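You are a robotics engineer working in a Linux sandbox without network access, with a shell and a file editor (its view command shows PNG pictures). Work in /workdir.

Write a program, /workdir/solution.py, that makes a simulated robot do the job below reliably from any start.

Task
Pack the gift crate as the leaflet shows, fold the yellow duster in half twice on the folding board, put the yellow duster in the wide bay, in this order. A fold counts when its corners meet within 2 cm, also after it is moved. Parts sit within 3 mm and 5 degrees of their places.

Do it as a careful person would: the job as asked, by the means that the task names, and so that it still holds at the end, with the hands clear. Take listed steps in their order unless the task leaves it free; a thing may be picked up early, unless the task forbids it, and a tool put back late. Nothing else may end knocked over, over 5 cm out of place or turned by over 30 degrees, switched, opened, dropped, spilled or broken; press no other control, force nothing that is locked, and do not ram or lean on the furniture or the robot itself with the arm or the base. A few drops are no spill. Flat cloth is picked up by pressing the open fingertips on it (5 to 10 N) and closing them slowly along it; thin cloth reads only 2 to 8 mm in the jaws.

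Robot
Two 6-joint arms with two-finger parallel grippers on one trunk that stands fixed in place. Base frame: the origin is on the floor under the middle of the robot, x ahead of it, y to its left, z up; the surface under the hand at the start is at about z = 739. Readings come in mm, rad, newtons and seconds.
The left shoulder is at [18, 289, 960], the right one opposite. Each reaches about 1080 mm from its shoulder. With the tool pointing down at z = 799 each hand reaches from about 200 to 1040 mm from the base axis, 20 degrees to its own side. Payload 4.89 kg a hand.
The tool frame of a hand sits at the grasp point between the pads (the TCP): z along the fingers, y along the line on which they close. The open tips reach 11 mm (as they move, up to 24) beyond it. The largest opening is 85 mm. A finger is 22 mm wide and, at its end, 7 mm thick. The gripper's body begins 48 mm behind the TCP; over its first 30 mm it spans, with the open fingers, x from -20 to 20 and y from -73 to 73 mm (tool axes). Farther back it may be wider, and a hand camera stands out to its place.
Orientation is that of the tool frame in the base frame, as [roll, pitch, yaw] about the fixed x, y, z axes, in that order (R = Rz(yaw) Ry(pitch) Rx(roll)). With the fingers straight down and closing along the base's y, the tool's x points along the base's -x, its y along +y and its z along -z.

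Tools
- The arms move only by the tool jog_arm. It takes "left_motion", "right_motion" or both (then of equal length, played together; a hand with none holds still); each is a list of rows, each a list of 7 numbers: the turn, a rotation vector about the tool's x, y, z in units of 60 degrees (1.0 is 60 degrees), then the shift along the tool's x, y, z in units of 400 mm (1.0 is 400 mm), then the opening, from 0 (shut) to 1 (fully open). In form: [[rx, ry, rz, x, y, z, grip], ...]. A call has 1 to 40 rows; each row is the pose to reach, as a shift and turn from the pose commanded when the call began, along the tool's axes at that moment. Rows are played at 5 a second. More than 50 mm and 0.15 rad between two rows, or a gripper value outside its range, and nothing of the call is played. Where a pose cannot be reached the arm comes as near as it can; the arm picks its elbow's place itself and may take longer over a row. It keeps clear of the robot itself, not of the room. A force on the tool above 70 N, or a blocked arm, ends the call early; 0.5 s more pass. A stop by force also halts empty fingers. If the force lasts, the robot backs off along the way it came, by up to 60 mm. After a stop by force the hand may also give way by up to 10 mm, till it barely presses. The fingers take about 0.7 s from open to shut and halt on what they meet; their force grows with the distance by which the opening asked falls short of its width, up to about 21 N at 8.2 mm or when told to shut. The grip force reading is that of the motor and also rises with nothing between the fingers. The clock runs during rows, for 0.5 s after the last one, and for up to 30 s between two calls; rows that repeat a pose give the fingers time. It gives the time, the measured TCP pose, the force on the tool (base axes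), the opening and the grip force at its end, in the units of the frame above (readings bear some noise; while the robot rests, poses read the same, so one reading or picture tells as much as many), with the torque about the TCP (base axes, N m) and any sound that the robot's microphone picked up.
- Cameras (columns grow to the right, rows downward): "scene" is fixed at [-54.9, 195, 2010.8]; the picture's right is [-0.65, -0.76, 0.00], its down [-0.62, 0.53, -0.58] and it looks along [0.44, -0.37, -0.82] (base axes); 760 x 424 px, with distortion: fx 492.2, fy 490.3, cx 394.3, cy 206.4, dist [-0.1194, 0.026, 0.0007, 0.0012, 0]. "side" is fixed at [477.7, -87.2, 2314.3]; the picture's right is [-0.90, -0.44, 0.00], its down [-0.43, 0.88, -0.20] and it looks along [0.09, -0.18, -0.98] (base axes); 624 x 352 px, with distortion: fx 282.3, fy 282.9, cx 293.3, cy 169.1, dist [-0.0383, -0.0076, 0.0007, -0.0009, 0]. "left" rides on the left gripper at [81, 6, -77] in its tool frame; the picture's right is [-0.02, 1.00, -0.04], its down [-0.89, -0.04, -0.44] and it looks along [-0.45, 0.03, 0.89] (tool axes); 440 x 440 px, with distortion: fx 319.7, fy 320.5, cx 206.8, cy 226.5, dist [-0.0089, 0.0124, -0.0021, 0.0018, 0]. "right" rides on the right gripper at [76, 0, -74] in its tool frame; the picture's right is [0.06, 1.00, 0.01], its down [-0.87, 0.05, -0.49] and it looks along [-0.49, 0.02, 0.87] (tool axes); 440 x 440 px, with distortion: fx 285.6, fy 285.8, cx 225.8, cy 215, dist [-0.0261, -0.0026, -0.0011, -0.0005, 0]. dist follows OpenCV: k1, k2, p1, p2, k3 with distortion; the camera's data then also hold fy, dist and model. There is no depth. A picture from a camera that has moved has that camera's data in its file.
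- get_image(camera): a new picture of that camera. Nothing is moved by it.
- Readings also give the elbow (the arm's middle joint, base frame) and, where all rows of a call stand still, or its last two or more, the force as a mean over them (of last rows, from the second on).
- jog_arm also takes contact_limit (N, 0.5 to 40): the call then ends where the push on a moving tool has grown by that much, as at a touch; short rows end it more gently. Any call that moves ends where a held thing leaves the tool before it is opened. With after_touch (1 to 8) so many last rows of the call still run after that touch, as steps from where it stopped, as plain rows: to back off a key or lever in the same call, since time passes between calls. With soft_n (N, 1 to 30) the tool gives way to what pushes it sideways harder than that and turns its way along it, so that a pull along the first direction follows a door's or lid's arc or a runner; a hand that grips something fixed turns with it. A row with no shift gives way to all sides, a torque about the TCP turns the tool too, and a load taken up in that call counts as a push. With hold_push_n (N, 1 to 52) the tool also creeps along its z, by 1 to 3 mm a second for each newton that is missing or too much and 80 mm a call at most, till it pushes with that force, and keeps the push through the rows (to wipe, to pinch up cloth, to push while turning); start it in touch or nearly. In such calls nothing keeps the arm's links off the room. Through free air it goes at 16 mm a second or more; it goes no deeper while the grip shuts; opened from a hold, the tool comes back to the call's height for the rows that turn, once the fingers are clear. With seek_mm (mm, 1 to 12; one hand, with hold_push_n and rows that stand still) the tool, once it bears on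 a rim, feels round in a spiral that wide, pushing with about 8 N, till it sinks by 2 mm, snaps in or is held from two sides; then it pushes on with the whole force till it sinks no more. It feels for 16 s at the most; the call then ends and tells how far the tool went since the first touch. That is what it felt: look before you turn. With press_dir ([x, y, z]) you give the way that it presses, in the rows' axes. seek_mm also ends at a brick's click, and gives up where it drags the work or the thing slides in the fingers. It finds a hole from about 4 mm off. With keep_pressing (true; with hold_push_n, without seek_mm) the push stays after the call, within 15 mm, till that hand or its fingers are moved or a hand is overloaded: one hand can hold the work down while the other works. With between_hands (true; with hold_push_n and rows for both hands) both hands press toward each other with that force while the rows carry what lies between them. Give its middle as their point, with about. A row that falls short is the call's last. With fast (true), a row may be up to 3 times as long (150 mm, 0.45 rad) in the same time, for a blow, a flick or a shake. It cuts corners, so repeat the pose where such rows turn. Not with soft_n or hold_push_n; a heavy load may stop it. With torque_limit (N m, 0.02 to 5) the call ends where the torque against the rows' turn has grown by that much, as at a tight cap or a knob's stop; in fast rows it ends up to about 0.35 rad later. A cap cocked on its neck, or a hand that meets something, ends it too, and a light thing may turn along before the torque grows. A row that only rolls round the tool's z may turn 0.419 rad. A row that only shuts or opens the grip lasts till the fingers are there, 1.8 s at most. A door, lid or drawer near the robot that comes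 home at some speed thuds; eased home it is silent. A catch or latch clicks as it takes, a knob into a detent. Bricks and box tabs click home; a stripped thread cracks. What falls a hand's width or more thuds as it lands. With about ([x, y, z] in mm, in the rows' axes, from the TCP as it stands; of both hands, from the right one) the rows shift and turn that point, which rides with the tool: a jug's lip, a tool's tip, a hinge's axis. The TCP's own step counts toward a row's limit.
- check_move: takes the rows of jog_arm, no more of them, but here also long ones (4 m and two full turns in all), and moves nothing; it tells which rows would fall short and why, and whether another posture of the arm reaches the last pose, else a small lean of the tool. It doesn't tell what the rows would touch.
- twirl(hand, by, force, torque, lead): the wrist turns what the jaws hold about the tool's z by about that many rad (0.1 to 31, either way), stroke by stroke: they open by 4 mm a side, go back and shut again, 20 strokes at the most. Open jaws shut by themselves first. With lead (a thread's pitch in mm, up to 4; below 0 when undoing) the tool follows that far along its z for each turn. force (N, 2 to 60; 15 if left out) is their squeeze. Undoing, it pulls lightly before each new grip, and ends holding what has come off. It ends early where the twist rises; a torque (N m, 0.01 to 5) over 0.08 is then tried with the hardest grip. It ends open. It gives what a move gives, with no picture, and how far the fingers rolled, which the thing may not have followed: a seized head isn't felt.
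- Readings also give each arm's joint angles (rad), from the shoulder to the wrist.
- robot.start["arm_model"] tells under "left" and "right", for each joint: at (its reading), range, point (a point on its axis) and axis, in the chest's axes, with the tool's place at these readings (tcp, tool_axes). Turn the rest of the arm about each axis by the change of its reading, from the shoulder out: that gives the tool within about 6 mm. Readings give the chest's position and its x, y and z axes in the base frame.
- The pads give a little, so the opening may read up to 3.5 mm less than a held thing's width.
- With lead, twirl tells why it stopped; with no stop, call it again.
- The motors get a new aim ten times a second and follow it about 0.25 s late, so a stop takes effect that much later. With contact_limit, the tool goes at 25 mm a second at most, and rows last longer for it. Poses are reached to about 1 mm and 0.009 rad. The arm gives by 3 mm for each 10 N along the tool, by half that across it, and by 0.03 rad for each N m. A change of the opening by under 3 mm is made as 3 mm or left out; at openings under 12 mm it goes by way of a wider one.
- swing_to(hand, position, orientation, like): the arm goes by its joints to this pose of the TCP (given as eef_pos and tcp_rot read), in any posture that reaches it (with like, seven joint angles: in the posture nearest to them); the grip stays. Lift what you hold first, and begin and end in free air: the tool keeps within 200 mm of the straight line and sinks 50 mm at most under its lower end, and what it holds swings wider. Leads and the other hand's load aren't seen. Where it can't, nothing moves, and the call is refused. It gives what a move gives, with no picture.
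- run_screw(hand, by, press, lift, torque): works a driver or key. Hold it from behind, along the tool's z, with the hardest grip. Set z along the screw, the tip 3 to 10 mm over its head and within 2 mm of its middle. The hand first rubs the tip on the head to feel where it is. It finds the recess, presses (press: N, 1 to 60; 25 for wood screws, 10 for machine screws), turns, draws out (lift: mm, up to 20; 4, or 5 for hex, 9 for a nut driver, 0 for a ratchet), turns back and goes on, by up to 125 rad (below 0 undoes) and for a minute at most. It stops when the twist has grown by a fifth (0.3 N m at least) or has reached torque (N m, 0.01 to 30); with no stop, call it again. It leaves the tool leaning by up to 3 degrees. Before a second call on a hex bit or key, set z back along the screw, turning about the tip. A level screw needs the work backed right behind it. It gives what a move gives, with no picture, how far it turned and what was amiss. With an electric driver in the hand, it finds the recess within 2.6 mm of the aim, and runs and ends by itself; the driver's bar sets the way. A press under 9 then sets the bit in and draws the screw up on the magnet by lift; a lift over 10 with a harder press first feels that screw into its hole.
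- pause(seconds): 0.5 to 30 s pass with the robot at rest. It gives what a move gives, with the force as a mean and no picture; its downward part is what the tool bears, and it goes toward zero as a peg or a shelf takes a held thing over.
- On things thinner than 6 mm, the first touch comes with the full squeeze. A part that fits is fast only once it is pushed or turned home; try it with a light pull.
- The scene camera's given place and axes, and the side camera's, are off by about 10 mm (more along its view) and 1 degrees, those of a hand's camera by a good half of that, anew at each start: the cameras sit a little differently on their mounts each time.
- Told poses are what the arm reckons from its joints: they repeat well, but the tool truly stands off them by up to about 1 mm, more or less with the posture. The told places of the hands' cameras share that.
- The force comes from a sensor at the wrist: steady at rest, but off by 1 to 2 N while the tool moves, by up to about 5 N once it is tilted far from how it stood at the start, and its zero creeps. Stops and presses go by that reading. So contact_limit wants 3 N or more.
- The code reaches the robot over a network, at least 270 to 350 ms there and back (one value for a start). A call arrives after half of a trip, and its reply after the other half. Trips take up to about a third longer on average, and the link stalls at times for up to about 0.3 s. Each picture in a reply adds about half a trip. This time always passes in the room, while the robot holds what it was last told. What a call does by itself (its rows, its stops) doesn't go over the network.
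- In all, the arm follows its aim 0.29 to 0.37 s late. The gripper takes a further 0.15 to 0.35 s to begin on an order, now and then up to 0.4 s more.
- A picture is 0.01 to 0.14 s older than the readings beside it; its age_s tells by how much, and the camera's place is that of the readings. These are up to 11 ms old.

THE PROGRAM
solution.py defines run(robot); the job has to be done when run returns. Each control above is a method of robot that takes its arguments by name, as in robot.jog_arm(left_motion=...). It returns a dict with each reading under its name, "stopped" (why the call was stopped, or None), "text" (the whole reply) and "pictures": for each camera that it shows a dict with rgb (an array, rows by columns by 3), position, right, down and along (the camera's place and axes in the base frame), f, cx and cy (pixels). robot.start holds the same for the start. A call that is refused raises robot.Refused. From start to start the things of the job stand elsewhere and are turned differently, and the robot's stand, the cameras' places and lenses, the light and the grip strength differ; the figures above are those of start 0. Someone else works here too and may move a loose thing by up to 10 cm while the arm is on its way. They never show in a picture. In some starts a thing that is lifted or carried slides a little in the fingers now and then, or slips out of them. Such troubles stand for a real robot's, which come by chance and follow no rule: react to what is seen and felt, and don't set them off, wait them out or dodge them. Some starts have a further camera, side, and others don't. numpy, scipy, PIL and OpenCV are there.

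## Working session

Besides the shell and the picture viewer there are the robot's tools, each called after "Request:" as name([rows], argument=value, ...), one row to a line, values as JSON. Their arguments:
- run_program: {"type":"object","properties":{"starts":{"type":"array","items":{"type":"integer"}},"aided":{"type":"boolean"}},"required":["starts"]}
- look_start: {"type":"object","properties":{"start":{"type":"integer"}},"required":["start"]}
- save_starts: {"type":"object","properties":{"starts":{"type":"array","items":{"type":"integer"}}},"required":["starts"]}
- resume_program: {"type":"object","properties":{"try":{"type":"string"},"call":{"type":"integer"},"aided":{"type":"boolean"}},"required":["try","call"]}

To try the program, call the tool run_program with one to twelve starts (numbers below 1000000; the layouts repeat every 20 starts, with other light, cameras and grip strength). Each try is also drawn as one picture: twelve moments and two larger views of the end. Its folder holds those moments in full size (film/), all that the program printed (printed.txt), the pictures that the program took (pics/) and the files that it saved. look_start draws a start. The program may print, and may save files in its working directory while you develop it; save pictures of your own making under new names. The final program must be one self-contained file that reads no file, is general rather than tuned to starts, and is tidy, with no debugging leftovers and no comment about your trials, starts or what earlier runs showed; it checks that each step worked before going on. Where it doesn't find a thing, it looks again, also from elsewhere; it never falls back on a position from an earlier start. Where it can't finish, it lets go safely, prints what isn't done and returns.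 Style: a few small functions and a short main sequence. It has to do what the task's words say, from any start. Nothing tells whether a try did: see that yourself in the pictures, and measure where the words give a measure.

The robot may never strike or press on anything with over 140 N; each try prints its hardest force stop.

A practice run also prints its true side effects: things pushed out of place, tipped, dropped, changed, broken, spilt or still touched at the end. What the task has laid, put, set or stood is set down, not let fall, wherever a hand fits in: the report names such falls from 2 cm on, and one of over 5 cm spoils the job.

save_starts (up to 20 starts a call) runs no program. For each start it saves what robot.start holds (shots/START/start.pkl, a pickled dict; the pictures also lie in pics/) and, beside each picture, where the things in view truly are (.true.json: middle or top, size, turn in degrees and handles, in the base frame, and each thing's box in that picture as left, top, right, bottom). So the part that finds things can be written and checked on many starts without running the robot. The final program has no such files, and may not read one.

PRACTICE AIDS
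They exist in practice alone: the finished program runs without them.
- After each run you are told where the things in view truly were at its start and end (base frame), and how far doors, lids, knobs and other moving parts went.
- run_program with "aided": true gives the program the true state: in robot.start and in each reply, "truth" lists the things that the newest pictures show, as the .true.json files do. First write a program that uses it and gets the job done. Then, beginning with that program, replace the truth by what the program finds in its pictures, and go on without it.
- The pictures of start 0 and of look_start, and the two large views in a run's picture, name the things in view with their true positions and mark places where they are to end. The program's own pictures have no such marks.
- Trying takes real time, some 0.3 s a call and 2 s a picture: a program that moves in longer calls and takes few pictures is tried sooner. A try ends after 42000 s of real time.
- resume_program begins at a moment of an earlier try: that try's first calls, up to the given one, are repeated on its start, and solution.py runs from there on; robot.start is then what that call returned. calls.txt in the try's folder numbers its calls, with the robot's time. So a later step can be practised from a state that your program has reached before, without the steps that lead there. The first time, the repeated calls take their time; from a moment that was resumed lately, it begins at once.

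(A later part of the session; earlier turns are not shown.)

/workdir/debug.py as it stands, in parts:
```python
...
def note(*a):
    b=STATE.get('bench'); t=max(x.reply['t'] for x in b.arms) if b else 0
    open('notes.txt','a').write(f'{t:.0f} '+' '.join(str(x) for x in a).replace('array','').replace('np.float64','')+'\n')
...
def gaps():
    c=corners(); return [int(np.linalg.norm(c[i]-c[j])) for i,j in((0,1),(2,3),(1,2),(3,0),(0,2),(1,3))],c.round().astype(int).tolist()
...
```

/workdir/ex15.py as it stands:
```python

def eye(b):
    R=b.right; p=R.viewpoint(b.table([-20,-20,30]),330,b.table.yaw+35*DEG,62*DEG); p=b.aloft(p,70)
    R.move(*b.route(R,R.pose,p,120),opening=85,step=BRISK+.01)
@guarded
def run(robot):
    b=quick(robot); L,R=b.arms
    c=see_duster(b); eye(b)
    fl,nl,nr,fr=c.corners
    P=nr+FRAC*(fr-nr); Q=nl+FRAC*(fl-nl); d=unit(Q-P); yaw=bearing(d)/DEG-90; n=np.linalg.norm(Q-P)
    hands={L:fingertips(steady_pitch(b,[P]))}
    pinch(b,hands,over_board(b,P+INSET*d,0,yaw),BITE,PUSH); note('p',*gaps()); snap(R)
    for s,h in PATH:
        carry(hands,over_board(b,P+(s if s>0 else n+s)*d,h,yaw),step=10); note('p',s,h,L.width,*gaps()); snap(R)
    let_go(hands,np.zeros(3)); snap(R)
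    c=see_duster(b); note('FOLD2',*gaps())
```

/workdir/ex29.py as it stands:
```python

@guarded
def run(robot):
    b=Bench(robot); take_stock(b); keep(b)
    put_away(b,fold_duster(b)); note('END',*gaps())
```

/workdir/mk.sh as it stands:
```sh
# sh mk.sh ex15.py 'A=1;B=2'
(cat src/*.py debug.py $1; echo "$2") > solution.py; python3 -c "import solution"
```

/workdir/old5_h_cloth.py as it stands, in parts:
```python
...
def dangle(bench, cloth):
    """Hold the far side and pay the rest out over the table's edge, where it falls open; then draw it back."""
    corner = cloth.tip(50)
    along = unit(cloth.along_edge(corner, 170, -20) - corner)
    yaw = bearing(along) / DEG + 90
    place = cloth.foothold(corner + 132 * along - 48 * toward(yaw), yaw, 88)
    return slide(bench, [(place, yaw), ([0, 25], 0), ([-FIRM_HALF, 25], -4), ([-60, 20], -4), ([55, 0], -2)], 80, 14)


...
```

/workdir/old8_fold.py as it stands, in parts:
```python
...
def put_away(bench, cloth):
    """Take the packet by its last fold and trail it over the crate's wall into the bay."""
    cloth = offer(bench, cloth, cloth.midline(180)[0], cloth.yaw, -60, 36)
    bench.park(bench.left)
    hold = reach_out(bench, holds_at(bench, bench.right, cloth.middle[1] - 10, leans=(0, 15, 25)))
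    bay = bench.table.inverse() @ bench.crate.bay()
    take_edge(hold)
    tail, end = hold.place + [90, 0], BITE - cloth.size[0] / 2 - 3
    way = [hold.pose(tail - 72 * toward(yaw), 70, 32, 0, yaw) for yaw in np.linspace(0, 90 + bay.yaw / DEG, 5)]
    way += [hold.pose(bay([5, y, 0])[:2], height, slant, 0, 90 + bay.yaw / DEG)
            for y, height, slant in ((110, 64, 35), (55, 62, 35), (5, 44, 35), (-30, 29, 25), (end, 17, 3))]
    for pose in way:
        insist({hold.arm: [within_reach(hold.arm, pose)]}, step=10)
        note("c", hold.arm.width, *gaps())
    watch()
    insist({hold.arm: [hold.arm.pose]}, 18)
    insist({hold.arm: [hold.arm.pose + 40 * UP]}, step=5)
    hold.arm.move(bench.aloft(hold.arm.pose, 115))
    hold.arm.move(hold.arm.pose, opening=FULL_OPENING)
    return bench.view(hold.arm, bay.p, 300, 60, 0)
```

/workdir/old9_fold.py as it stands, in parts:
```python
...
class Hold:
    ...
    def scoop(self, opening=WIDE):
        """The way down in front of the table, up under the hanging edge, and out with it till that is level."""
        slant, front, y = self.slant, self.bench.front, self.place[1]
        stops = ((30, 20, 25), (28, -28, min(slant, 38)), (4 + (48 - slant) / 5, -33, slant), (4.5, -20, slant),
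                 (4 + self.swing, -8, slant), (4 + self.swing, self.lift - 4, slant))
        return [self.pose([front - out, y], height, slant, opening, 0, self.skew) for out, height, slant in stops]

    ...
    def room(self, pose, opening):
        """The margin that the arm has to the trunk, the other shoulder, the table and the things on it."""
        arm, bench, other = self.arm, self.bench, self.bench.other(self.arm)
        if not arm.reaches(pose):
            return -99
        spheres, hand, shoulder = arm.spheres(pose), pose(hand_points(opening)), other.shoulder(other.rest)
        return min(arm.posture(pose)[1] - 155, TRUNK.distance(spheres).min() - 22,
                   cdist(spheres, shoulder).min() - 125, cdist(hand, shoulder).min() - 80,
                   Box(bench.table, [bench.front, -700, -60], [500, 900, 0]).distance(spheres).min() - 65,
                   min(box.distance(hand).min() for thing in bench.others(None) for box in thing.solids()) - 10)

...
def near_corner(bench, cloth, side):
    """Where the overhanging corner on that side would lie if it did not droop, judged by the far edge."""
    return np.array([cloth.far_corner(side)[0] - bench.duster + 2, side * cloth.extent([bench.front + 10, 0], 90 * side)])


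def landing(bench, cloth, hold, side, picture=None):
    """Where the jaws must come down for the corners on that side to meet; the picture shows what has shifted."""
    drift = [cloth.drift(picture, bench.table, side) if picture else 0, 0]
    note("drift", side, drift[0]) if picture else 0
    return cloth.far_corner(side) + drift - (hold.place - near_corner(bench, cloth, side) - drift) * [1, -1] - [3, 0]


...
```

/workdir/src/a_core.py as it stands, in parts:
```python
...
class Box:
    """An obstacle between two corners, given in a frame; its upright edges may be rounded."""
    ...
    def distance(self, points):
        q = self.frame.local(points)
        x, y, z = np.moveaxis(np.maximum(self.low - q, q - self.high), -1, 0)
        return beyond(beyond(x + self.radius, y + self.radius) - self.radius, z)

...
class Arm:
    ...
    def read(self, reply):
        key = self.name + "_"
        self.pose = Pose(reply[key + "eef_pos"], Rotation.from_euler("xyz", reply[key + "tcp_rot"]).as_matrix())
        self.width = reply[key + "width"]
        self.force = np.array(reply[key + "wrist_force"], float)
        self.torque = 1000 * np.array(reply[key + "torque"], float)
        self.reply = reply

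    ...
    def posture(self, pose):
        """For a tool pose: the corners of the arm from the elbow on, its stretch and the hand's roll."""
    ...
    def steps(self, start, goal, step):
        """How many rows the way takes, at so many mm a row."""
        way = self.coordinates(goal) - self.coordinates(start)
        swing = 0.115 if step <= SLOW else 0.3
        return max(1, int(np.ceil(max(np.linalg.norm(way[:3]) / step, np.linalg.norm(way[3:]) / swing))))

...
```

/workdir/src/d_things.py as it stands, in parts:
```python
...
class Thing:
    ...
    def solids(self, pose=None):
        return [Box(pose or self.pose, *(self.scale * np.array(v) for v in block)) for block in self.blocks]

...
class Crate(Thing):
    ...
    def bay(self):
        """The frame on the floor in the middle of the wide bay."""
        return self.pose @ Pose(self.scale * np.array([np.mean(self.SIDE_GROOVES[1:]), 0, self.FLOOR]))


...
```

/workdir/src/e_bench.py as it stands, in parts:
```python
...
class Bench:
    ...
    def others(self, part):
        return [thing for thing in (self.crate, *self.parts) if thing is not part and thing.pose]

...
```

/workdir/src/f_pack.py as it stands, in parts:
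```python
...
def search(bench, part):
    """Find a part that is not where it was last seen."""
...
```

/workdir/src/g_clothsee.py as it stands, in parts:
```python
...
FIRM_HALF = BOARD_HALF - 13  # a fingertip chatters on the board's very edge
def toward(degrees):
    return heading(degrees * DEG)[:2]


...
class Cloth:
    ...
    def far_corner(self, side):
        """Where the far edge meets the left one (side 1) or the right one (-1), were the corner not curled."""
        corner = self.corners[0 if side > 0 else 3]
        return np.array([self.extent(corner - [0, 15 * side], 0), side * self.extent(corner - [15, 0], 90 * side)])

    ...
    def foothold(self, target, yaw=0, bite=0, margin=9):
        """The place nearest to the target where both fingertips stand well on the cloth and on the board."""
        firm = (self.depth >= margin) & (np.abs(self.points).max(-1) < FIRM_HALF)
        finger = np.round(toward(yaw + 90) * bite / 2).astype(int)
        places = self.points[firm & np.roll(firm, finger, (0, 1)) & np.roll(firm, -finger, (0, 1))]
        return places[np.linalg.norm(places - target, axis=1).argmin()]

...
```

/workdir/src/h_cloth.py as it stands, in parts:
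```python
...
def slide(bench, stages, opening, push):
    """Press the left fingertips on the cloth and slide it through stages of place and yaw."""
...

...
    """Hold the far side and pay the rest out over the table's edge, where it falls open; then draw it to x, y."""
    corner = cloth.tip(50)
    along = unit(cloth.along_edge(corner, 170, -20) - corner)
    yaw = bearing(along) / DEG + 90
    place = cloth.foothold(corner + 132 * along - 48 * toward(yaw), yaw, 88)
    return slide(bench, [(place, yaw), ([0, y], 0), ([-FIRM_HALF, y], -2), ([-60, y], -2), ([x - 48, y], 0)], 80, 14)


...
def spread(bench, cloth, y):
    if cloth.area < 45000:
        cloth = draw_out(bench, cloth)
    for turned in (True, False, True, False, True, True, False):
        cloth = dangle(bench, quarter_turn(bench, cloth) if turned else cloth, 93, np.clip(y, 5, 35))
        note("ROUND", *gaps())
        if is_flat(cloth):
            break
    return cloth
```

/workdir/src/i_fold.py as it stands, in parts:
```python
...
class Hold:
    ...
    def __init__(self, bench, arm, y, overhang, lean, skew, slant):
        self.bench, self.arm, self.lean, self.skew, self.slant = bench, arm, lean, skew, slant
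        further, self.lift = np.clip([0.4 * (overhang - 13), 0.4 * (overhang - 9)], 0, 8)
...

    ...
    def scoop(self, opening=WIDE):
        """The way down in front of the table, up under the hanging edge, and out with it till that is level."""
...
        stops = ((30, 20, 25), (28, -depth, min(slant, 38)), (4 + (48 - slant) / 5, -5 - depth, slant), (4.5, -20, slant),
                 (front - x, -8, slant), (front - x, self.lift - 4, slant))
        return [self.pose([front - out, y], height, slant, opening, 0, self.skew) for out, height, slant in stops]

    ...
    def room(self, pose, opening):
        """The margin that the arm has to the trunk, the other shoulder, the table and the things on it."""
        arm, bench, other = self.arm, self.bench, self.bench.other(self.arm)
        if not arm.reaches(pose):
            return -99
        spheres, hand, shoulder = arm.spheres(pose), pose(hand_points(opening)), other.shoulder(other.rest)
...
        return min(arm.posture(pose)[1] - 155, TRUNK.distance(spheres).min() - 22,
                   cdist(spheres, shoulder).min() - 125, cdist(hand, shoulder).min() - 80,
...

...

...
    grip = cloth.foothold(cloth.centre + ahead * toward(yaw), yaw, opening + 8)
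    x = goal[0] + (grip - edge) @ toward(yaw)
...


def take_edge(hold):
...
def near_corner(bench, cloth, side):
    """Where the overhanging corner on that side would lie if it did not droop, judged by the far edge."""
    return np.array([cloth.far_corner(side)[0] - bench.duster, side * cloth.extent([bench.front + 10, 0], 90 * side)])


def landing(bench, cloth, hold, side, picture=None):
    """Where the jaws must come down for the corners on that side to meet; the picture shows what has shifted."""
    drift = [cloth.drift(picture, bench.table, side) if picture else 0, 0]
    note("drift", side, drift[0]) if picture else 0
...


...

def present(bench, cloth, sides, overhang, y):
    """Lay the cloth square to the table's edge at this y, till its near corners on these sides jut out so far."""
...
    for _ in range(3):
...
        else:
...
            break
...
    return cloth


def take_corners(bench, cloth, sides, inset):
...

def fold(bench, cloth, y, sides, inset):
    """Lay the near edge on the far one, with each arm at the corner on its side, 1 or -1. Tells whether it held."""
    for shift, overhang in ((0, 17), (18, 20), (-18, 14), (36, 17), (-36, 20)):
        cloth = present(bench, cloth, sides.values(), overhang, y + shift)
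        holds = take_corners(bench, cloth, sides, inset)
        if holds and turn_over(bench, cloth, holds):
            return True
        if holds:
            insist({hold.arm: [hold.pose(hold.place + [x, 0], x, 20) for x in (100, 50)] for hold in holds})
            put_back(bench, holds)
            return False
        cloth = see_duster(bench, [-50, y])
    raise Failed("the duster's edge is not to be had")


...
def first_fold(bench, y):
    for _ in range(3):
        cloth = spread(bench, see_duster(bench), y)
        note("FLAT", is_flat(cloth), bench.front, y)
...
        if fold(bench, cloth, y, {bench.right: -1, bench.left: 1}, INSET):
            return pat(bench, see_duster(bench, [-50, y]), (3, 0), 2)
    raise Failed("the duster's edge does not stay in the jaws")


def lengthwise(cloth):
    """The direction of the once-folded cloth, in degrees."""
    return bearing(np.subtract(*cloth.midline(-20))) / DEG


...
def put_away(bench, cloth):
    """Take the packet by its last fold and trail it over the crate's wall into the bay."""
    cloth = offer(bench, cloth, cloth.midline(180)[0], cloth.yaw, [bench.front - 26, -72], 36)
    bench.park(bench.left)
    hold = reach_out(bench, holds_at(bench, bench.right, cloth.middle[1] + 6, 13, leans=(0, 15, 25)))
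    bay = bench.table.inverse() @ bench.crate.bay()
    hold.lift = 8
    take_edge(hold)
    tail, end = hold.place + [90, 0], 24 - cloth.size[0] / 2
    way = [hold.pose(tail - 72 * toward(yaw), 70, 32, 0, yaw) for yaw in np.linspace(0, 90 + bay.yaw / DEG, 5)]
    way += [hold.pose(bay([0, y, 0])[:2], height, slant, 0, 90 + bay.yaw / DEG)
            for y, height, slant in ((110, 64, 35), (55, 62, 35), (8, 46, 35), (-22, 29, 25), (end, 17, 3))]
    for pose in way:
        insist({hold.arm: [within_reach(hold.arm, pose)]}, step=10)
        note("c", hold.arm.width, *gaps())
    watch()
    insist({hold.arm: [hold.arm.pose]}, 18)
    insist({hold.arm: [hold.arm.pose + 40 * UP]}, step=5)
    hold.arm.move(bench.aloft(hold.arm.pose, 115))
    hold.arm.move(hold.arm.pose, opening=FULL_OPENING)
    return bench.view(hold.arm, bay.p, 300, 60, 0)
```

```bash
cd /workdir && cat > ed.py <<'EOF'
import re
class F:
    def __init__(s,p): s.p=p; s.s=open(p).read()
    def __enter__(s): return s
    def __exit__(s,t,*a):
        if t is None: open(s.p,'w').write(s.s.rstrip('\n')+'\n')
    def rep(s,a,b):
        assert s.s.count(a)==1,(s.s.count(a),a)
        s.s=s.s.replace(a,b)
    def df(s,name,new):
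        m=re.search(r'^def '+name+r'\(.*?(?=^def |^class |^# ---|\Z)',s.s,re.S|re.M); assert m,name
        s.s=s.s[:m.start()]+(new.strip('\n')+'\n\n\n' if new else '')+s.s[m.end():]
EOF
python3 - <<'EOF'
from ed import F
with F('src/a_core.py') as f: f.rep("swing = 0.13 if","swing = 0.115 if")
with F('src/h_cloth.py') as f:
    f.rep('def dangle(bench, cloth, y):','def dangle(bench, cloth, x, y):')
    f.rep('''where it falls open; then draw it back."""''','''where it falls open; then draw it to x, y."""''')
    f.rep("([-60, y], -2), ([45, y], 0)], 80, 14)","([-60, y], -2), ([x - 48, y], 0)], 80, 14)")
    f.rep("if turned else cloth, np.clip","if turned else cloth, 93, np.clip")
with F('src/i_fold.py') as f:
    f.rep('''        return min(arm.posture(pose)[1] - 155,''','''        things = [box for thing in bench.others(None) for box in thing.solids()]
        table = Box(bench.table, [bench.front, -700, -60], [500, 900, 0])
        return min(arm.posture(pose)[1] - 155,''')
    f.rep('''                   Box(bench.table, [bench.front, -700, -60], [500, 900, 0]).distance(spheres).min() - 65,
                   min(box.distance(hand).min() for thing in bench.others(None) for box in thing.solids()) - 10)''',
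'''                   min(box.distance(spheres).min() for box in things + [table]) - 65,
                   min(box.distance(hand).min() for box in things) - 10)''')
    f.df('offer','''
def offer(bench, cloth, edge, yaw, goal, opening):
    """Push the cloth out of this yaw till a point of its edge is at the goal's x and its middle at the goal's y."""
    ahead = 6 - FIRM_HALF - goal[0] + (edge - cloth.centre) @ toward(yaw)
    grip = cloth.foothold(cloth.centre + ahead * toward(yaw), yaw, opening + 8)
    x = goal[0] + (grip - edge) @ toward(yaw)
    return slide(bench, [(grip, yaw), ([(grip[0] + x) / 2, goal[1]], 0), ([x, goal[1]], 0)], opening, 12)
''')
    f.df('present','''
def present(bench, cloth, sides, overhang, y):
    """Lay the cloth square to the table's edge at this y, till its near corners on these sides jut out so far."""
    x = bench.front - overhang
    for _ in range(3):
        if len(sides) > 1:
            cloth = dangle(bench, cloth, x + bench.duster, y)
        else:
            edge = cloth.far_corner(*sides) - bench.duster * toward(lengthwise(cloth))
            cloth = offer(bench, cloth, edge, lengthwise(cloth), [x - 3, y], 72)
        excess = np.array([bench.front - overhang - near_corner(bench, cloth, side)[0] for side in sides])
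        note("over", (overhang + excess).round(), *gaps())
        if np.abs(excess).max() < 7:
            break
        x += excess.mean()
    return cloth
''')
    f.rep("bench.duster + 2, side","bench.duster, side")
    f.rep("bench.duster = np.sqrt(cloth.area)\n        if abs(cloth.centre[1] - y) > 15:\n            cloth = dangle(bench, cloth, y)\n","bench.duster = np.sqrt(cloth.area) - 2\n")
    f.rep("fold(bench, cloth, (cloth.centre[1] + y) / 2,","fold(bench, cloth, y,")
    f.rep("((0, 17), (18, 21), (-18, 21), (36, 17), (-36, 24))","((0, 17), (18, 20), (-18, 14), (36, 17), (-36, 20))")
    f.rep("(4 + (48 - slant) / 5, -33, slant)","(4 + (48 - slant) / 5, -5 - depth, slant)")
    f.rep("(28, -28, min(slant, 38))","(28, -depth, min(slant, 38))")
    f.rep("slant, front, (x, y) = self.slant, self.bench.front, self.place","slant, depth, front, (x, y) = self.slant, self.depth, self.bench.front, self.place")
    f.rep("        self.place = np.array([bench.front - 4 - further, y])","        self.place, self.depth = np.array([bench.front - 4 - further, y]), np.clip(overhang + 7, 28, 38)")
    f.rep("[bench.front - 26, -60], 0, 36)","[bench.front - 26, -72], 36)")
    f.rep("cloth.middle[1] - 10, 13,","cloth.middle[1] + 6, 13,")
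    f.rep("bay([5, y, 0])","bay([0, y, 0])")
    f.rep('''    return cloth.far_corner(side) + drift - (hold.place - near_corner(bench, cloth, side) - drift) * [1, -1] - [3, 0]''',
'''    inset = (hold.place - near_corner(bench, cloth, side) - drift) * [1, -1]
    return cloth.far_corner(side) + drift - inset + [-3 if cloth.area > 0.7 * bench.duster ** 2 else 3, 0]''')
EOF
sed -n '/^def landing/,/^def present/p' src/i_fold.py; sh mk.sh ex29.py ''
```

```text
def landing(bench, cloth, hold, side, picture=None):
    """Where the jaws must come down for the corners on that side to meet; the picture shows what has shifted."""
    drift = [cloth.drift(picture, bench.table, side) if picture else 0, 0]
    note("drift", side, drift[0]) if picture else 0
    inset = (hold.place - near_corner(bench, cloth, side) - drift) * [1, -1]
    return cloth.far_corner(side) + drift - inset + [-3 if cloth.area > 0.7 * bench.duster ** 2 else 3, 0]


def turn_over(bench, cloth, sides):
    """Carry the held edge over like a page, so that the lower half stays put, and let go. Tells whether it held."""
    if not swing(bench, {hold: landing(bench, cloth, hold, side) for hold, side in sides.items()}, RISE):
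        return False
    goals = {hold: landing(bench, cloth, hold, side, hold.arm.look()) for hold, side in sides.items()}
    if not swing(bench, goals, FALL):
        return False
    insist({hold.arm: [hold.arm.pose] for hold in goals}, 16)
    return swing(bench, goals, ((1.09, 22, -30), (1.05, 70, 0)), step=7)


def present(bench, cloth, sides, overhang, y):
```

Request:
run_program(starts=[2,63,10,16,17,18,19,8,33,25,29,32], aided=true)

```text
start 2: the program ran to its end; ended at 589 s after 292 calls; force stops 0; side effects: none; picture: runs/070_start2/film.png
truly, at the start (base frame, mm): long pale divider middle [713.0, 52.0, 764.0], turned -77.0 degrees; short dark divider middle [648.0, 41.0, 764.0], turned -76.0 degrees; long pale divider middle [746.0, 60.0, 764.0], turned -77.0 degrees; short dark divider middle [683.0, 36.0, 764.0], turned -77.0 degrees; name board middle [614.0, 38.0, 764.0], turned -74.0 degrees; feed bottle middle [501.0, 56.0, 783.0], turned -84.0 degrees; twine spool middle [497.0, -128.0, 771.0], turned -44.0 degrees; oil bottle middle [430.0, 38.0, 783.0], turned 61.0 degrees; seedling pot middle [576.0, -70.0, 771.0], turned -84.0 degrees; wax jar middle [527.0, -1.0, 770.0], turned 102.0 degrees; seedling pot middle [448.0, -63.0, 771.0], turned -60.0 degrees; yellow duster middle [439.0, 507.0, 761.0], its own corners [[501.0, 590.0, 759.0], [524.0, 527.0, 752.0], [342.0, 417.0, 746.0], [409.0, 580.0, 754.0]], 34% lying open; folding board top [462.0, 516.0, 745.0], turned -77.0 degrees; wide bay top [468.0, 241.0, 746.0], turned -83.0 degrees; gift crate middle [524.0, 248.0, 763.0], turned -83.0 degrees; wooden pot middle [888.0, -220.0, 1208.0], turned -74.0 degrees
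truly, at the end (base frame, mm): long pale divider middle [713.0, 52.0, 764.0], turned -77.0 degrees; short dark divider middle [648.0, 41.0, 764.0], turned -76.0 degrees; long pale divider middle [746.0, 60.0, 764.0], turned -77.0 degrees; short dark divider middle [683.0, 36.0, 764.0], turned -77.0 degrees; name board middle [614.0, 38.0, 764.0], turned -74.0 degrees; feed bottle middle [501.0, 56.0, 783.0], turned -84.0 degrees; twine spool middle [497.0, -128.0, 771.0], turned -44.0 degrees; oil bottle middle [430.0, 38.0, 783.0], turned 61.0 degrees; seedling pot middle [576.0, -70.0, 771.0], turned -84.0 degrees; wax jar middle [527.0, -1.0, 770.0], turned 102.0 degrees; seedling pot middle [448.0, -63.0, 771.0], turned -60.0 degrees; yellow duster middle [319.0, 403.0, 745.0], its own corners [[361.0, 474.0, 746.0], [359.0, 474.0, 747.0], [373.0, 474.0, 753.0], [375.0, 458.0, 750.0]], 25% lying open; folding board top [462.0, 516.0, 745.0], turned -77.0 degrees; wide bay top [468.0, 241.0, 746.0], turned -83.0 degrees

start 63: the program ran to its end; ended at 669 s after 325 calls; force stops 0; side effects: none; picture: runs/070_start63/film.png
truly, at the start (base frame, mm): long pale divider middle [584.0, -97.0, 767.0], turned -84.0 degrees; short dark divider middle [616.0, -94.0, 767.0], turned -84.0 degrees; long pale divider middle [712.0, -84.0, 767.0], turned -84.0 degrees; short dark divider middle [648.0, -90.0, 767.0], turned -84.0 degrees; name board middle [680.0, -87.0, 767.0], turned -84.0 degrees; feed bottle middle [511.0, -72.0, 785.0], turned -146.0 degrees; twine spool middle [452.0, -74.0, 774.0], turned -22.0 degrees; oil bottle middle [380.0, -57.0, 785.0], turned 131.0 degrees; seedling pot middle [538.0, -181.0, 773.0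], turned 64.0 degrees; wax jar middle [444.0, -208.0, 773.0], turned 36.0 degrees; seedling pot middle [389.0, -124.0, 773.0], turned 104.0 degrees; yellow duster middle [515.0, 427.0, 766.0], its own corners [[591.0, 508.0, 758.0], [596.0, 433.0, 765.0], [417.0, 363.0, 749.0], [501.0, 491.0, 772.0]], 31% lying open; folding board top [493.0, 406.0, 749.0], turned -84.0 degrees; wide bay top [455.0, 139.0, 749.0], turned -94.0 degrees; leaflet middle [857.0, 157.0, 883.0], turned -76.0 degrees; wooden pot middle [819.0, -379.0, 1215.0], turned -82.0 degrees
truly, at the end (base frame, mm): long pale divider middle [584.0, -97.0, 767.0], turned -84.0 degrees; short dark divider middle [616.0, -94.0, 767.0], turned -84.0 degrees; long pale divider middle [712.0, -84.0, 767.0], turned -84.0 degrees; short dark divider middle [648.0, -90.0, 767.0], turned -84.0 degrees; name board middle [680.0, -87.0, 767.0], turned -84.0 degrees; feed bottle middle [511.0, -72.0, 785.0], turned -146.0 degrees; twine spool middle [452.0, -74.0, 774.0], turned -22.0 degrees; oil bottle middle [380.0, -57.0, 785.0], turned 131.0 degrees; seedling pot middle [538.0, -181.0, 773.0], turned 64.0 degrees; wax jar middle [444.0, -208.0, 773.0], turned 36.0 degrees; seedling pot middle [389.0, -124.0, 773.0], turned 104.0 degrees; yellow duster middle [458.0, 133.0, 753.0], its own corners [[399.0, 198.0, 751.0], [401.0, 198.0, 752.0], [388.0, 186.0, 753.0], [401.0, 199.0, 751.0]], 27% lying open; folding board top [493.0, 406.0, 749.0], turned -84.0 degrees; wide bay top [455.0, 139.0, 749.0], turned -94.0 degrees; gift crate middle [510.0, 136.0, 766.0], turned -94.0 degrees; leaflet middle [857.0, 157.0, 883.0], turned -76.0 degrees

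start 10: the program ran to its end; ended at 585 s after 289 calls; force stops 0; side effects: none; picture: runs/070_start10/film.png
truly, at the start (base frame, mm): long pale divider middle [532.0, -216.0, 764.0], turned 81.0 degrees; short dark divider middle [568.0, -222.0, 764.0], turned -99.0 degrees; long pale divider middle [677.0, -239.0, 764.0], turned -99.0 degrees; short dark divider middle [604.0, -227.0, 764.0], turned -99.0 degrees; name board middle [643.0, -220.0, 764.0], turned 79.0 degrees; feed bottle middle [402.0, -130.0, 785.0], turned -2.0 degrees; twine spool middle [503.0, -115.0, 772.0], turned 140.0 degrees; oil bottle middle [508.0, -338.0, 785.0], turned -96.0 degrees; seedling pot middle [574.0, -341.0, 771.0], turned 100.0 degrees; wax jar middle [459.0, -165.0, 771.0], turned 77.0 degrees; seedling pot middle [367.0, -243.0, 771.0], turned 83.0 degrees; yellow duster middle [582.0, 302.0, 760.0], its own corners [[636.0, 367.0, 743.0], [676.0, 305.0, 747.0], [487.0, 250.0, 743.0], [546.0, 374.0, 743.0]], 30% lying open; wide bay top [458.0, 22.0, 743.0], turned -97.0 degrees; wooden pot middle [695.0, -550.0, 1207.0], turned -97.0 degrees; gift crate middle [520.0, 14.0, 763.0], turned -97.0 degrees; leaflet middle [822.0, -36.0, 862.0], turned -98.0 degrees
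truly, at the end (base frame, mm): long pale divider middle [532.0, -216.0, 764.0], turned 81.0 degrees; short dark divider middle [568.0, -222.0, 764.0], turned -99.0 degrees; long pale divider middle [677.0, -239.0, 764.0], turned -99.0 degrees; short dark divider middle [604.0, -227.0, 764.0], turned -99.0 degrees; name board middle [643.0, -220.0, 764.0], turned 79.0 degrees; feed bottle middle [402.0, -130.0, 785.0], turned -2.0 degrees; twine spool middle [503.0, -115.0, 772.0], turned 140.0 degrees; oil bottle middle [508.0, -338.0, 785.0], turned -96.0 degrees; seedling pot middle [574.0, -341.0, 771.0], turned 100.0 degrees; wax jar middle [459.0, -165.0, 771.0], turned 77.0 degrees; seedling pot middle [367.0, -243.0, 771.0], turned 83.0 degrees; yellow duster middle [455.0, 18.0, 749.0], its own corners [[397.0, 82.0, 744.0], [409.0, 84.0, 745.0], [399.0, 88.0, 744.0], [383.0, 68.0, 745.0]], 27% lying open; folding board top [582.0, 292.0, 742.0], turned -99.0 degrees; wide bay top [458.0, 22.0, 743.0], turned -97.0 degrees; gift crate middle [520.0, 14.0, 763.0], turned -97.0 degrees; leaflet middle [822.0, -36.0, 862.0], turned -98.0 degrees

start 16: the program ran to its end; ended at 573 s after 289 calls; force stops 0; side effects: none; picture: runs/070_start16/film.png
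truly, at the start (base frame, mm): long pale divider middle [654.0, -365.0, 756.0], turned -97.0 degrees; short dark divider middle [584.0, -356.0, 756.0], turned -97.0 degrees; long pale divider middle [689.0, -369.0, 756.0], turned -97.0 degrees; short dark divider middle [551.0, -342.0, 756.0], turned 82.0 degrees; name board middle [619.0, -360.0, 756.0], turned 83.0 degrees; feed bottle middle [376.0, -310.0, 776.0], turned -155.0 degrees; twine spool middle [460.0, -279.0, 764.0], turned -144.0 degrees; oil bottle middle [750.0, -434.0, 776.0], turned -111.0 degrees; seedling pot middle [488.0, -374.0, 763.0], turned 30.0 degrees; wax jar middle [379.0, -426.0, 763.0], turned -175.0 degrees; seedling pot middle [408.0, -368.0, 763.0], turned 59.0 degrees; yellow duster middle [565.0, 167.0, 753.0], its own corners [[657.0, 207.0, 741.0], [653.0, 131.0, 748.0], [440.0, 138.0, 736.0], [592.0, 226.0, 747.0]], 31% lying open; folding board top [582.0, 159.0, 736.0], turned -97.0 degrees; wide bay top [459.0, -123.0, 737.0], turned -101.0 degrees; gift crate middle [518.0, -134.0, 755.0], turned -101.0 degrees; leaflet middle [881.0, -173.0, 859.0], turned -103.0 degrees
truly, at the end (base frame, mm): long pale divider middle [654.0, -365.0, 756.0], turned -97.0 degrees; short dark divider middle [584.0, -356.0, 756.0], turned -97.0 degrees; long pale divider middle [689.0, -369.0, 756.0], turned -97.0 degrees; short dark divider middle [551.0, -342.0, 756.0], turned 82.0 degrees; name board middle [619.0, -360.0, 756.0], turned 83.0 degrees; feed bottle middle [376.0, -310.0, 776.0], turned -155.0 degrees; twine spool middle [460.0, -279.0, 764.0], turned -144.0 degrees; oil bottle middle [750.0, -434.0, 776.0], turned -111.0 degrees; seedling pot middle [488.0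, -374.0, 763.0], turned 30.0 degrees; wax jar middle [379.0, -426.0, 763.0], turned -175.0 degrees; seedling pot middle [408.0, -368.0, 763.0], turned 59.0 degrees; yellow duster middle [464.0, -132.0, 741.0], its own corners [[411.0, -62.0, 737.0], [418.0, -63.0, 740.0], [415.0, -58.0, 741.0], [411.0, -61.0, 742.0]], 27% lying open; folding board top [582.0, 159.0, 736.0], turned -97.0 degrees; wide bay top [459.0, -123.0, 737.0], turned -101.0 degrees; gift crate middle [518.0, -134.0, 755.0], turned -101.0 degrees; leaflet middle [881.0, -173.0, 859.0], turned -103.0 degrees

start 17: the program ran to its end; ended at 549 s after 275 calls; force stops 0; side effects: none; picture: runs/070_start17/film.png
truly, at the start (base frame, mm): long pale divider middle [770.0, -334.0, 769.0], turned -93.0 degrees; short dark divider middle [702.0, -330.0, 769.0], turned -93.0 degrees; long pale divider middle [803.0, -336.0, 769.0], turned -93.0 degrees; short dark divider middle [736.0, -337.0, 769.0], turned -91.0 degrees; name board middle [669.0, -329.0, 769.0], turned -93.0 degrees; feed bottle middle [501.0, -344.0, 788.0], turned 110.0 degrees; twine spool middle [571.0, -255.0, 776.0], turned -96.0 degrees; oil bottle middle [473.0, -214.0, 788.0], turned -116.0 degrees; seedling pot middle [623.0, -432.0, 776.0], turned -78.0 degrees; wax jar middle [467.0, -416.0, 775.0], turned -11.0 degrees; seedling pot middle [592.0, -375.0, 776.0], turned -85.0 degrees; yellow duster middle [652.0, 225.0, 766.0], its own corners [[739.0, 288.0, 762.0], [727.0, 206.0, 754.0], [546.0, 185.0, 751.0], [614.0, 319.0, 751.0]], 35% lying open; folding board top [660.0, 182.0, 750.0], turned -93.0 degrees; wide bay top [564.0, -109.0, 751.0], turned -102.0 degrees; gift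 crate middle [620.0, -121.0, 768.0], turned -102.0 degrees
truly, at the end (base frame, mm): long pale divider middle [770.0, -334.0, 769.0], turned -93.0 degrees; short dark divider middle [702.0, -330.0, 769.0], turned -93.0 degrees; long pale divider middle [803.0, -336.0, 769.0], turned -93.0 degrees; short dark divider middle [736.0, -337.0, 769.0], turned -91.0 degrees; name board middle [669.0, -329.0, 769.0], turned -93.0 degrees; feed bottle middle [501.0, -344.0, 788.0], turned 110.0 degrees; twine spool middle [571.0, -255.0, 776.0], turned -96.0 degrees; oil bottle middle [473.0, -214.0, 788.0], turned -116.0 degrees; seedling pot middle [623.0, -432.0, 776.0], turned -78.0 degrees; wax jar middle [467.0, -416.0, 775.0], turned -11.0 degrees; seedling pot middle [592.0, -375.0, 776.0], turned -85.0 degrees; yellow duster middle [565.0, -116.0, 756.0], its own corners [[512.0, -48.0, 751.0], [518.0, -52.0, 752.0], [511.0, -43.0, 752.0], [515.0, -50.0, 754.0]], 26% lying open; folding board top [660.0, 182.0, 750.0], turned -93.0 degrees; wide bay top [564.0, -109.0, 751.0], turned -102.0 degrees; gift crate middle [620.0, -121.0, 768.0], turned -102.0 degrees; leaflet middle [965.0, -209.0, 871.0], turned -82.0 degrees

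start 18: the program ran to its end; ended at 602 s after 301 calls; force stops 0; side effects: none; picture: runs/070_start18/film.png
truly, at the start (base frame, mm): long pale divider middle [797.0, -71.0, 771.0], turned -78.0 degrees; short dark divider middle [722.0, -72.0, 771.0], turned -78.0 degrees; long pale divider middle [831.0, -49.0, 771.0], turned -78.0 degrees; short dark divider middle [758.0, -64.0, 771.0], turned -78.0 degrees; name board middle [685.0, -80.0, 771.0], turned -78.0 degrees; feed bottle middle [533.0, -170.0, 793.0], turned -108.0 degrees; twine spool middle [468.0, -50.0, 779.0], turned -133.0 degrees; oil bottle middle [562.0, -32.0, 793.0], turned 16.0 degrees; seedling pot middle [758.0, -198.0, 779.0], turned -172.0 degrees; wax jar middle [633.0, -210.0, 778.0], turned -98.0 degrees; seedling pot middle [607.0, -124.0, 779.0], turned 73.0 degrees; yellow duster middle [536.0, 347.0, 765.0], its own corners [[554.0, 463.0, 771.0], [609.0, 414.0, 754.0], [471.0, 249.0, 750.0], [509.0, 396.0, 769.0]], 32% lying open; folding board top [550.0, 412.0, 750.0], turned -78.0 degrees; wide bay top [556.0, 109.0, 751.0], turned -68.0 degrees; wooden pot middle [959.0, -333.0, 1213.0], turned -76.0 degrees; gift crate middle [615.0, 134.0, 770.0], turned -68.0 degrees
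truly, at the end (base frame, mm): long pale divider middle [797.0, -71.0, 771.0], turned -78.0 degrees; short dark divider middle [722.0, -72.0, 771.0], turned -78.0 degrees; long pale divider middle [831.0, -49.0, 771.0], turned -78.0 degrees; short dark divider middle [758.0, -64.0, 771.0], turned -78.0 degrees; name board middle [685.0, -80.0, 771.0], turned -78.0 degrees; feed bottle middle [533.0, -170.0, 793.0], turned -108.0 degrees; twine spool middle [468.0, -50.0, 779.0], turned -133.0 degrees; oil bottle middle [562.0, -32.0, 793.0], turned 16.0 degrees; seedling pot middle [758.0, -198.0, 779.0], turned -172.0 degrees; wax jar middle [633.0, -210.0, 778.0], turned -98.0 degrees; seedling pot middle [607.0, -124.0, 779.0], turned 73.0 degrees; yellow duster middle [567.0, 108.0, 755.0], its own corners [[484.0, 140.0, 751.0], [489.0, 138.0, 752.0], [487.0, 147.0, 753.0], [490.0, 127.0, 754.0]], 26% lying open; folding board top [550.0, 412.0, 750.0], turned -78.0 degrees; wide bay top [556.0, 109.0, 751.0], turned -68.0 degrees; gift crate middle [615.0, 134.0, 770.0], turned -68.0 degrees; leaflet middle [942.0, 204.0, 878.0], turned -68.0 degrees

start 19: the program ran to its end; ended at 539 s after 271 calls; force stops 0; side effects: none; picture: runs/070_start19/film.png
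truly, at the start (base frame, mm): long pale divider middle [810.0, -266.0, 755.0], turned -92.0 degrees; short dark divider middle [740.0, -271.0, 755.0], turned -91.0 degrees; long pale divider middle [844.0, -254.0, 755.0], turned -91.0 degrees; short dark divider middle [775.0, -271.0, 755.0], turned -91.0 degrees; name board middle [705.0, -270.0, 755.0], turned -91.0 degrees; feed bottle middle [519.0, -257.0, 775.0], turned 136.0 degrees; twine spool middle [609.0, -166.0, 763.0], turned -139.0 degrees; oil bottle middle [626.0, -239.0, 775.0], turned -83.0 degrees; seedling pot middle [738.0, -385.0, 762.0], turned -152.0 degrees; wax jar middle [662.0, -353.0, 762.0], turned -65.0 degrees; seedling pot middle [573.0, -313.0, 762.0], turned 152.0 degrees; yellow duster middle [656.0, 215.0, 751.0], its own corners [[744.0, 301.0, 750.0], [744.0, 229.0, 745.0], [563.0, 155.0, 736.0], [555.0, 273.0, 736.0]], 35% lying open; folding board top [679.0, 240.0, 736.0], turned -91.0 degrees; wide bay top [589.0, -32.0, 736.0], turned -99.0 degrees; gift crate middle [648.0, -41.0, 754.0], turned -99.0 degrees
truly, at the end (base frame, mm): long pale divider middle [810.0, -266.0, 755.0], turned -92.0 degrees; short dark divider middle [740.0, -271.0, 755.0], turned -91.0 degrees; long pale divider middle [844.0, -254.0, 755.0], turned -91.0 degrees; short dark divider middle [775.0, -271.0, 755.0], turned -91.0 degrees; name board middle [705.0, -270.0, 755.0], turned -91.0 degrees; feed bottle middle [519.0, -257.0, 775.0], turned 136.0 degrees; twine spool middle [609.0, -166.0, 763.0], turned -139.0 degrees; oil bottle middle [626.0, -239.0, 775.0], turned -83.0 degrees; seedling pot middle [738.0, -385.0, 762.0], turned -152.0 degrees; wax jar middle [662.0,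 -353.0, 762.0], turned -65.0 degrees; seedling pot middle [573.0, -313.0, 762.0], turned 152.0 degrees; yellow duster middle [593.0, -38.0, 740.0], its own corners [[537.0, 29.0, 737.0], [537.0, 24.0, 738.0], [538.0, 33.0, 739.0], [537.0, 25.0, 739.0]], 27% lying open; folding board top [679.0, 240.0, 736.0], turned -91.0 degrees; wide bay top [589.0, -32.0, 736.0], turned -99.0 degrees; gift crate middle [648.0, -41.0, 754.0], turned -99.0 degrees; leaflet middle [1007.0, -42.0, 858.0], turned -92.0 degrees

start 8: the program ran to its end; ended at 791 s after 381 calls; force stops 0; side effects: none; picture: runs/070_start8/film.png
truly, at the start (base frame, mm): long pale divider middle [783.0, 16.0, 769.0], turned -76.0 degrees; short dark divider middle [711.0, -3.0, 769.0], turned -76.0 degrees; long pale divider middle [820.0, 25.0, 769.0], turned -76.0 degrees; short dark divider middle [747.0, 6.0, 769.0], turned -76.0 degrees; name board middle [674.0, -12.0, 769.0], turned -76.0 degrees; feed bottle middle [479.0, 30.0, 790.0], turned -63.0 degrees; twine spool middle [576.0, -156.0, 777.0], turned -134.0 degrees; oil bottle middle [480.0, -63.0, 790.0], turned 17.0 degrees; seedling pot middle [633.0, -113.0, 777.0], turned -63.0 degrees; wax jar middle [512.0, -151.0, 776.0], turned -174.0 degrees; seedling pot middle [601.0, -30.0, 777.0], turned -157.0 degrees; yellow duster middle [514.0, 462.0, 762.0], its own corners [[547.0, 541.0, 748.0], [606.0, 484.0, 751.0], [427.0, 394.0, 748.0], [480.0, 523.0, 751.0]], 34% lying open; folding board top [520.0, 475.0, 747.0], turned -76.0 degrees; wide bay top [526.0, 195.0, 748.0], turned -82.0 degrees; gift crate middle [589.0, 204.0, 768.0], turned -82.0 degrees
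truly, at the end (base frame, mm): long pale divider middle [783.0, 16.0, 769.0], turned -76.0 degrees; short dark divider middle [711.0, -3.0, 769.0], turned -76.0 degrees; long pale divider middle [820.0, 25.0, 769.0], turned -76.0 degrees; short dark divider middle [747.0, 6.0, 769.0], turned -76.0 degrees; name board middle [674.0, -12.0, 769.0], turned -76.0 degrees; feed bottle middle [479.0, 30.0, 790.0], turned -63.0 degrees; twine spool middle [576.0, -156.0, 777.0], turned -134.0 degrees; oil bottle middle [480.0, -63.0, 790.0], turned 17.0 degrees; seedling pot middle [633.0, -113.0, 777.0], turned -63.0 degrees; wax jar middle [512.0, -151.0, 776.0], turned -174.0 degrees; seedling pot middle [601.0, -30.0, 777.0], turned -157.0 degrees; yellow duster middle [534.0, 185.0, 762.0], its own corners [[470.0, 235.0, 749.0], [483.0, 221.0, 761.0], [484.0, 257.0, 753.0], [476.0, 237.0, 751.0]], 22% lying open; folding board top [520.0, 475.0, 747.0], turned -76.0 degrees; wide bay top [526.0, 195.0, 748.0], turned -82.0 degrees; gift crate middle [589.0, 204.0, 768.0], turned -82.0 degrees; leaflet middle [928.0, 158.0, 875.0], turned -71.0 degrees

start 33: the program ran to its end; ended at 762 s after 391 calls; force stops 0; side effects: none; picture: runs/070_start33/film.png
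truly, at the start (base frame, mm): long pale divider middle [829.0, 63.0, 772.0], turned -77.0 degrees; short dark divider middle [761.0, 48.0, 772.0], turned -77.0 degrees; long pale divider middle [727.0, 40.0, 772.0], turned 103.0 degrees; short dark divider middle [795.0, 56.0, 772.0], turned -77.0 degrees; name board middle [863.0, 71.0, 772.0], turned 103.0 degrees; feed bottle middle [584.0, -3.0, 792.0], turned 75.0 degrees; twine spool middle [658.0, -40.0, 780.0], turned 153.0 degrees; oil bottle middle [597.0, -100.0, 792.0], turned 27.0 degrees; seedling pot middle [533.0, -33.0, 779.0], turned -76.0 degrees; wax jar middle [559.0, 80.0, 779.0], turned -110.0 degrees; seedling pot middle [660.0, 96.0, 779.0], turned 20.0 degrees; yellow duster middle [571.0, 527.0, 769.0], its own corners [[622.0, 634.0, 770.0], [665.0, 566.0, 757.0], [501.0, 420.0, 753.0], [473.0, 575.0, 753.0]], 37% lying open; folding board top [583.0, 531.0, 752.0], turned -77.0 degrees; wide bay top [562.0, 227.0, 753.0], turned -79.0 degrees; gift crate middle [621.0, 238.0, 771.0], turned -79.0 degrees
truly, at the end (base frame, mm): long pale divider middle [829.0, 63.0, 772.0], turned -77.0 degrees; short dark divider middle [761.0, 48.0, 772.0], turned -77.0 degrees; long pale divider middle [727.0, 40.0, 772.0], turned 103.0 degrees; short dark divider middle [795.0, 56.0, 772.0], turned -77.0 degrees; name board middle [863.0, 71.0, 772.0], turned 103.0 degrees; feed bottle middle [584.0, -3.0, 792.0], turned 75.0 degrees; twine spool middle [658.0, -40.0, 780.0], turned 153.0 degrees; oil bottle middle [597.0, -100.0, 792.0], turned 27.0 degrees; seedling pot middle [533.0, -33.0, 779.0], turned -76.0 degrees; wax jar middle [559.0, 80.0, 779.0], turned -110.0 degrees; seedling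 pot middle [660.0, 96.0, 779.0], turned 20.0 degrees; yellow duster middle [568.0, 218.0, 759.0], its own corners [[502.0, 275.0, 755.0], [502.0, 249.0, 763.0], [498.0, 277.0, 754.0], [504.0, 271.0, 755.0]], 26% lying open; folding board top [583.0, 531.0, 752.0], turned -77.0 degrees; wide bay top [562.0, 227.0, 753.0], turned -79.0 degrees; gift crate middle [621.0, 238.0, 771.0], turned -79.0 degrees; leaflet middle [977.0, 222.0, 887.0], turned -72.0 degrees

start 25: the program ran to its end; ended at 661 s after 324 calls; force stops 0; side effects: none; picture: runs/070_start25/film.png
truly, at the start (base frame, mm): long pale divider middle [789.0, -18.0, 760.0], turned -80.0 degrees; short dark divider middle [718.0, -25.0, 760.0], turned -80.0 degrees; long pale divider middle [824.0, -5.0, 760.0], turned -80.0 degrees; short dark divider middle [753.0, -18.0, 760.0], turned -80.0 degrees; name board middle [680.0, -22.0, 760.0], turned -80.0 degrees; feed bottle middle [535.0, -170.0, 780.0], turned -139.0 degrees; twine spool middle [580.0, 24.0, 767.0], turned 9.0 degrees; oil bottle middle [595.0, -165.0, 780.0], turned -175.0 degrees; seedling pot middle [743.0, -146.0, 767.0], turned 96.0 degrees; wax jar middle [497.0, -95.0, 766.0], turned 161.0 degrees; seedling pot middle [489.0, 10.0, 767.0], turned 162.0 degrees; yellow duster middle [531.0, 472.0, 757.0], its own corners [[613.0, 556.0, 755.0], [616.0, 508.0, 742.0], [429.0, 402.0, 740.0], [529.0, 533.0, 749.0]], 31% lying open; folding board top [560.0, 465.0, 739.0], turned -80.0 degrees; wide bay top [527.0, 184.0, 740.0], turned -80.0 degrees; gift crate middle [588.0, 195.0, 759.0], turned -80.0 degrees; wooden pot middle [946.0, -293.0, 1205.0], turned -77.0 degrees
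truly, at the end (base frame, mm): long pale divider middle [789.0, -18.0, 760.0], turned -80.0 degrees; short dark divider middle [718.0, -25.0, 760.0], turned -80.0 degrees; long pale divider middle [824.0, -5.0, 760.0], turned -80.0 degrees; short dark divider middle [753.0, -18.0, 760.0], turned -80.0 degrees; name board middle [680.0, -22.0, 760.0], turned -80.0 degrees; feed bottle middle [535.0, -170.0, 780.0], turned -139.0 degrees; twine spool middle [580.0, 24.0, 767.0], turned 9.0 degrees; oil bottle middle [595.0, -165.0, 780.0], turned -175.0 degrees; seedling pot middle [743.0, -146.0, 767.0], turned 96.0 degrees; wax jar middle [497.0, -95.0, 766.0], turned 161.0 degrees; seedling pot middle [489.0, 10.0, 767.0], turned 162.0 degrees; yellow duster middle [531.0, 171.0, 744.0], its own corners [[461.0, 214.0, 741.0], [462.0, 209.0, 742.0], [449.0, 212.0, 743.0], [459.0, 216.0, 743.0]], 27% lying open; folding board top [560.0, 465.0, 739.0], turned -80.0 degrees; wide bay top [527.0, 184.0, 740.0], turned -80.0 degrees; gift crate middle [588.0, 195.0, 759.0], turned -80.0 degrees; leaflet middle [978.0, 196.0, 872.0], turned -81.0 degrees

start 29: the program ran to its end; ended at 589 s after 286 calls; force stops 0; side effects: none; picture: runs/070_start29/film.png
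truly, at the start (base frame, mm): long pale divider middle [815.0, 8.0, 759.0], turned -76.0 degrees; short dark divider middle [750.0, -8.0, 759.0], turned -76.0 degrees; long pale divider middle [848.0, 17.0, 759.0], turned -76.0 degrees; short dark divider middle [782.0, 0.0, 759.0], turned -76.0 degrees; name board middle [718.0, -20.0, 759.0], turned -74.0 degrees; feed bottle middle [556.0, 21.0, 779.0], turned -100.0 degrees; twine spool middle [654.0, 51.0, 766.0], turned -46.0 degrees; oil bottle middle [523.0, -22.0, 779.0], turned 119.0 degrees; seedling pot middle [662.0, -104.0, 766.0], turned 113.0 degrees; wax jar middle [618.0, -32.0, 765.0], turned 8.0 degrees; seedling pot middle [596.0, -119.0, 766.0], turned -68.0 degrees; yellow duster middle [552.0, 456.0, 755.0], its own corners [[612.0, 560.0, 754.0], [643.0, 504.0, 740.0], [478.0, 364.0, 740.0], [450.0, 503.0, 740.0]], 38% lying open; folding board top [560.0, 471.0, 740.0], turned -76.0 degrees; wide bay top [567.0, 201.0, 741.0], turned -73.0 degrees; gift crate middle [622.0, 218.0, 758.0], turned -73.0 degrees
truly, at the end (base frame, mm): long pale divider middle [815.0, 8.0, 759.0], turned -76.0 degrees; short dark divider middle [750.0, -8.0, 759.0], turned -76.0 degrees; long pale divider middle [848.0, 17.0, 759.0], turned -76.0 degrees; short dark divider middle [782.0, 0.0, 759.0], turned -76.0 degrees; name board middle [718.0, -20.0, 759.0], turned -74.0 degrees; feed bottle middle [556.0, 21.0, 779.0], turned -100.0 degrees; twine spool middle [654.0, 51.0, 766.0], turned -46.0 degrees; oil bottle middle [523.0, -22.0, 779.0], turned 119.0 degrees; seedling pot middle [662.0, -104.0, 766.0], turned 113.0 degrees; wax jar middle [618.0, -32.0, 765.0], turned 8.0 degrees; seedling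 pot middle [596.0, -119.0, 766.0], turned -68.0 degrees; yellow duster middle [574.0, 192.0, 744.0], its own corners [[494.0, 220.0, 741.0], [495.0, 220.0, 742.0], [492.0, 228.0, 744.0], [499.0, 230.0, 745.0]], 26% lying open; folding board top [560.0, 471.0, 740.0], turned -76.0 degrees; wide bay top [567.0, 201.0, 741.0], turned -73.0 degrees; gift crate middle [622.0, 218.0, 758.0], turned -73.0 degrees; leaflet middle [982.0, 222.0, 859.0], turned -73.0 degrees

start 32: the program ran to its end; ended at 550 s after 266 calls; force stops 0; side effects: none; picture: runs/070_start32/film.png
truly, at the start (base frame, mm): long pale divider middle [787.0, -36.0, 762.0], turned -83.0 degrees; short dark divider middle [718.0, -39.0, 762.0], turned -82.0 degrees; long pale divider middle [821.0, -24.0, 762.0], turned -82.0 degrees; short dark divider middle [752.0, -34.0, 762.0], turned -82.0 degrees; name board middle [686.0, -59.0, 762.0], turned -80.0 degrees; feed bottle middle [648.0, -156.0, 781.0], turned -92.0 degrees; twine spool middle [552.0, -135.0, 769.0], turned 79.0 degrees; oil bottle middle [441.0, 40.0, 781.0], turned -143.0 degrees; seedling pot middle [507.0, -2.0, 769.0], turned -78.0 degrees; wax jar middle [622.0, 29.0, 768.0], turned 40.0 degrees; seedling pot middle [628.0, -66.0, 769.0], turned 106.0 degrees; yellow duster middle [552.0, 407.0, 759.0], its own corners [[613.0, 500.0, 759.0], [636.0, 434.0, 754.0], [448.0, 333.0, 742.0], [559.0, 476.0, 753.0]], 29% lying open; folding board top [577.0, 456.0, 742.0], turned -82.0 degrees; gift crate middle [595.0, 164.0, 761.0], turned -90.0 degrees; leaflet middle [950.0, 227.0, 863.0], turned -75.0 degrees
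truly, at the end (base frame, mm): long pale divider middle [787.0, -36.0, 762.0], turned -83.0 degrees; short dark divider middle [718.0, -39.0, 762.0], turned -82.0 degrees; long pale divider middle [821.0, -24.0, 762.0], turned -82.0 degrees; short dark divider middle [752.0, -34.0, 762.0], turned -82.0 degrees; name board middle [686.0, -59.0, 762.0], turned -80.0 degrees; feed bottle middle [648.0, -156.0, 781.0], turned -92.0 degrees; twine spool middle [552.0, -135.0, 769.0], turned 79.0 degrees; oil bottle middle [441.0, 40.0, 781.0], turned -143.0 degrees; seedling pot middle [507.0, -2.0, 769.0], turned -78.0 degrees; wax jar middle [622.0, 29.0, 768.0], turned 40.0 degrees; seedling pot middle [628.0, -66.0, 769.0], turned 106.0 degrees; yellow duster middle [478.0, 420.0, 740.0], its own corners [[625.0, 309.0, 742.0], [380.0, 281.0, 719.0], [341.0, 531.0, 713.0], [586.0, 567.0, 745.0]], 90% lying open; folding board top [577.0, 456.0, 742.0], turned -82.0 degrees; wide bay top [535.0, 164.0, 742.0], turned -90.0 degrees; gift crate middle [595.0, 164.0, 761.0], turned -90.0 degrees
```

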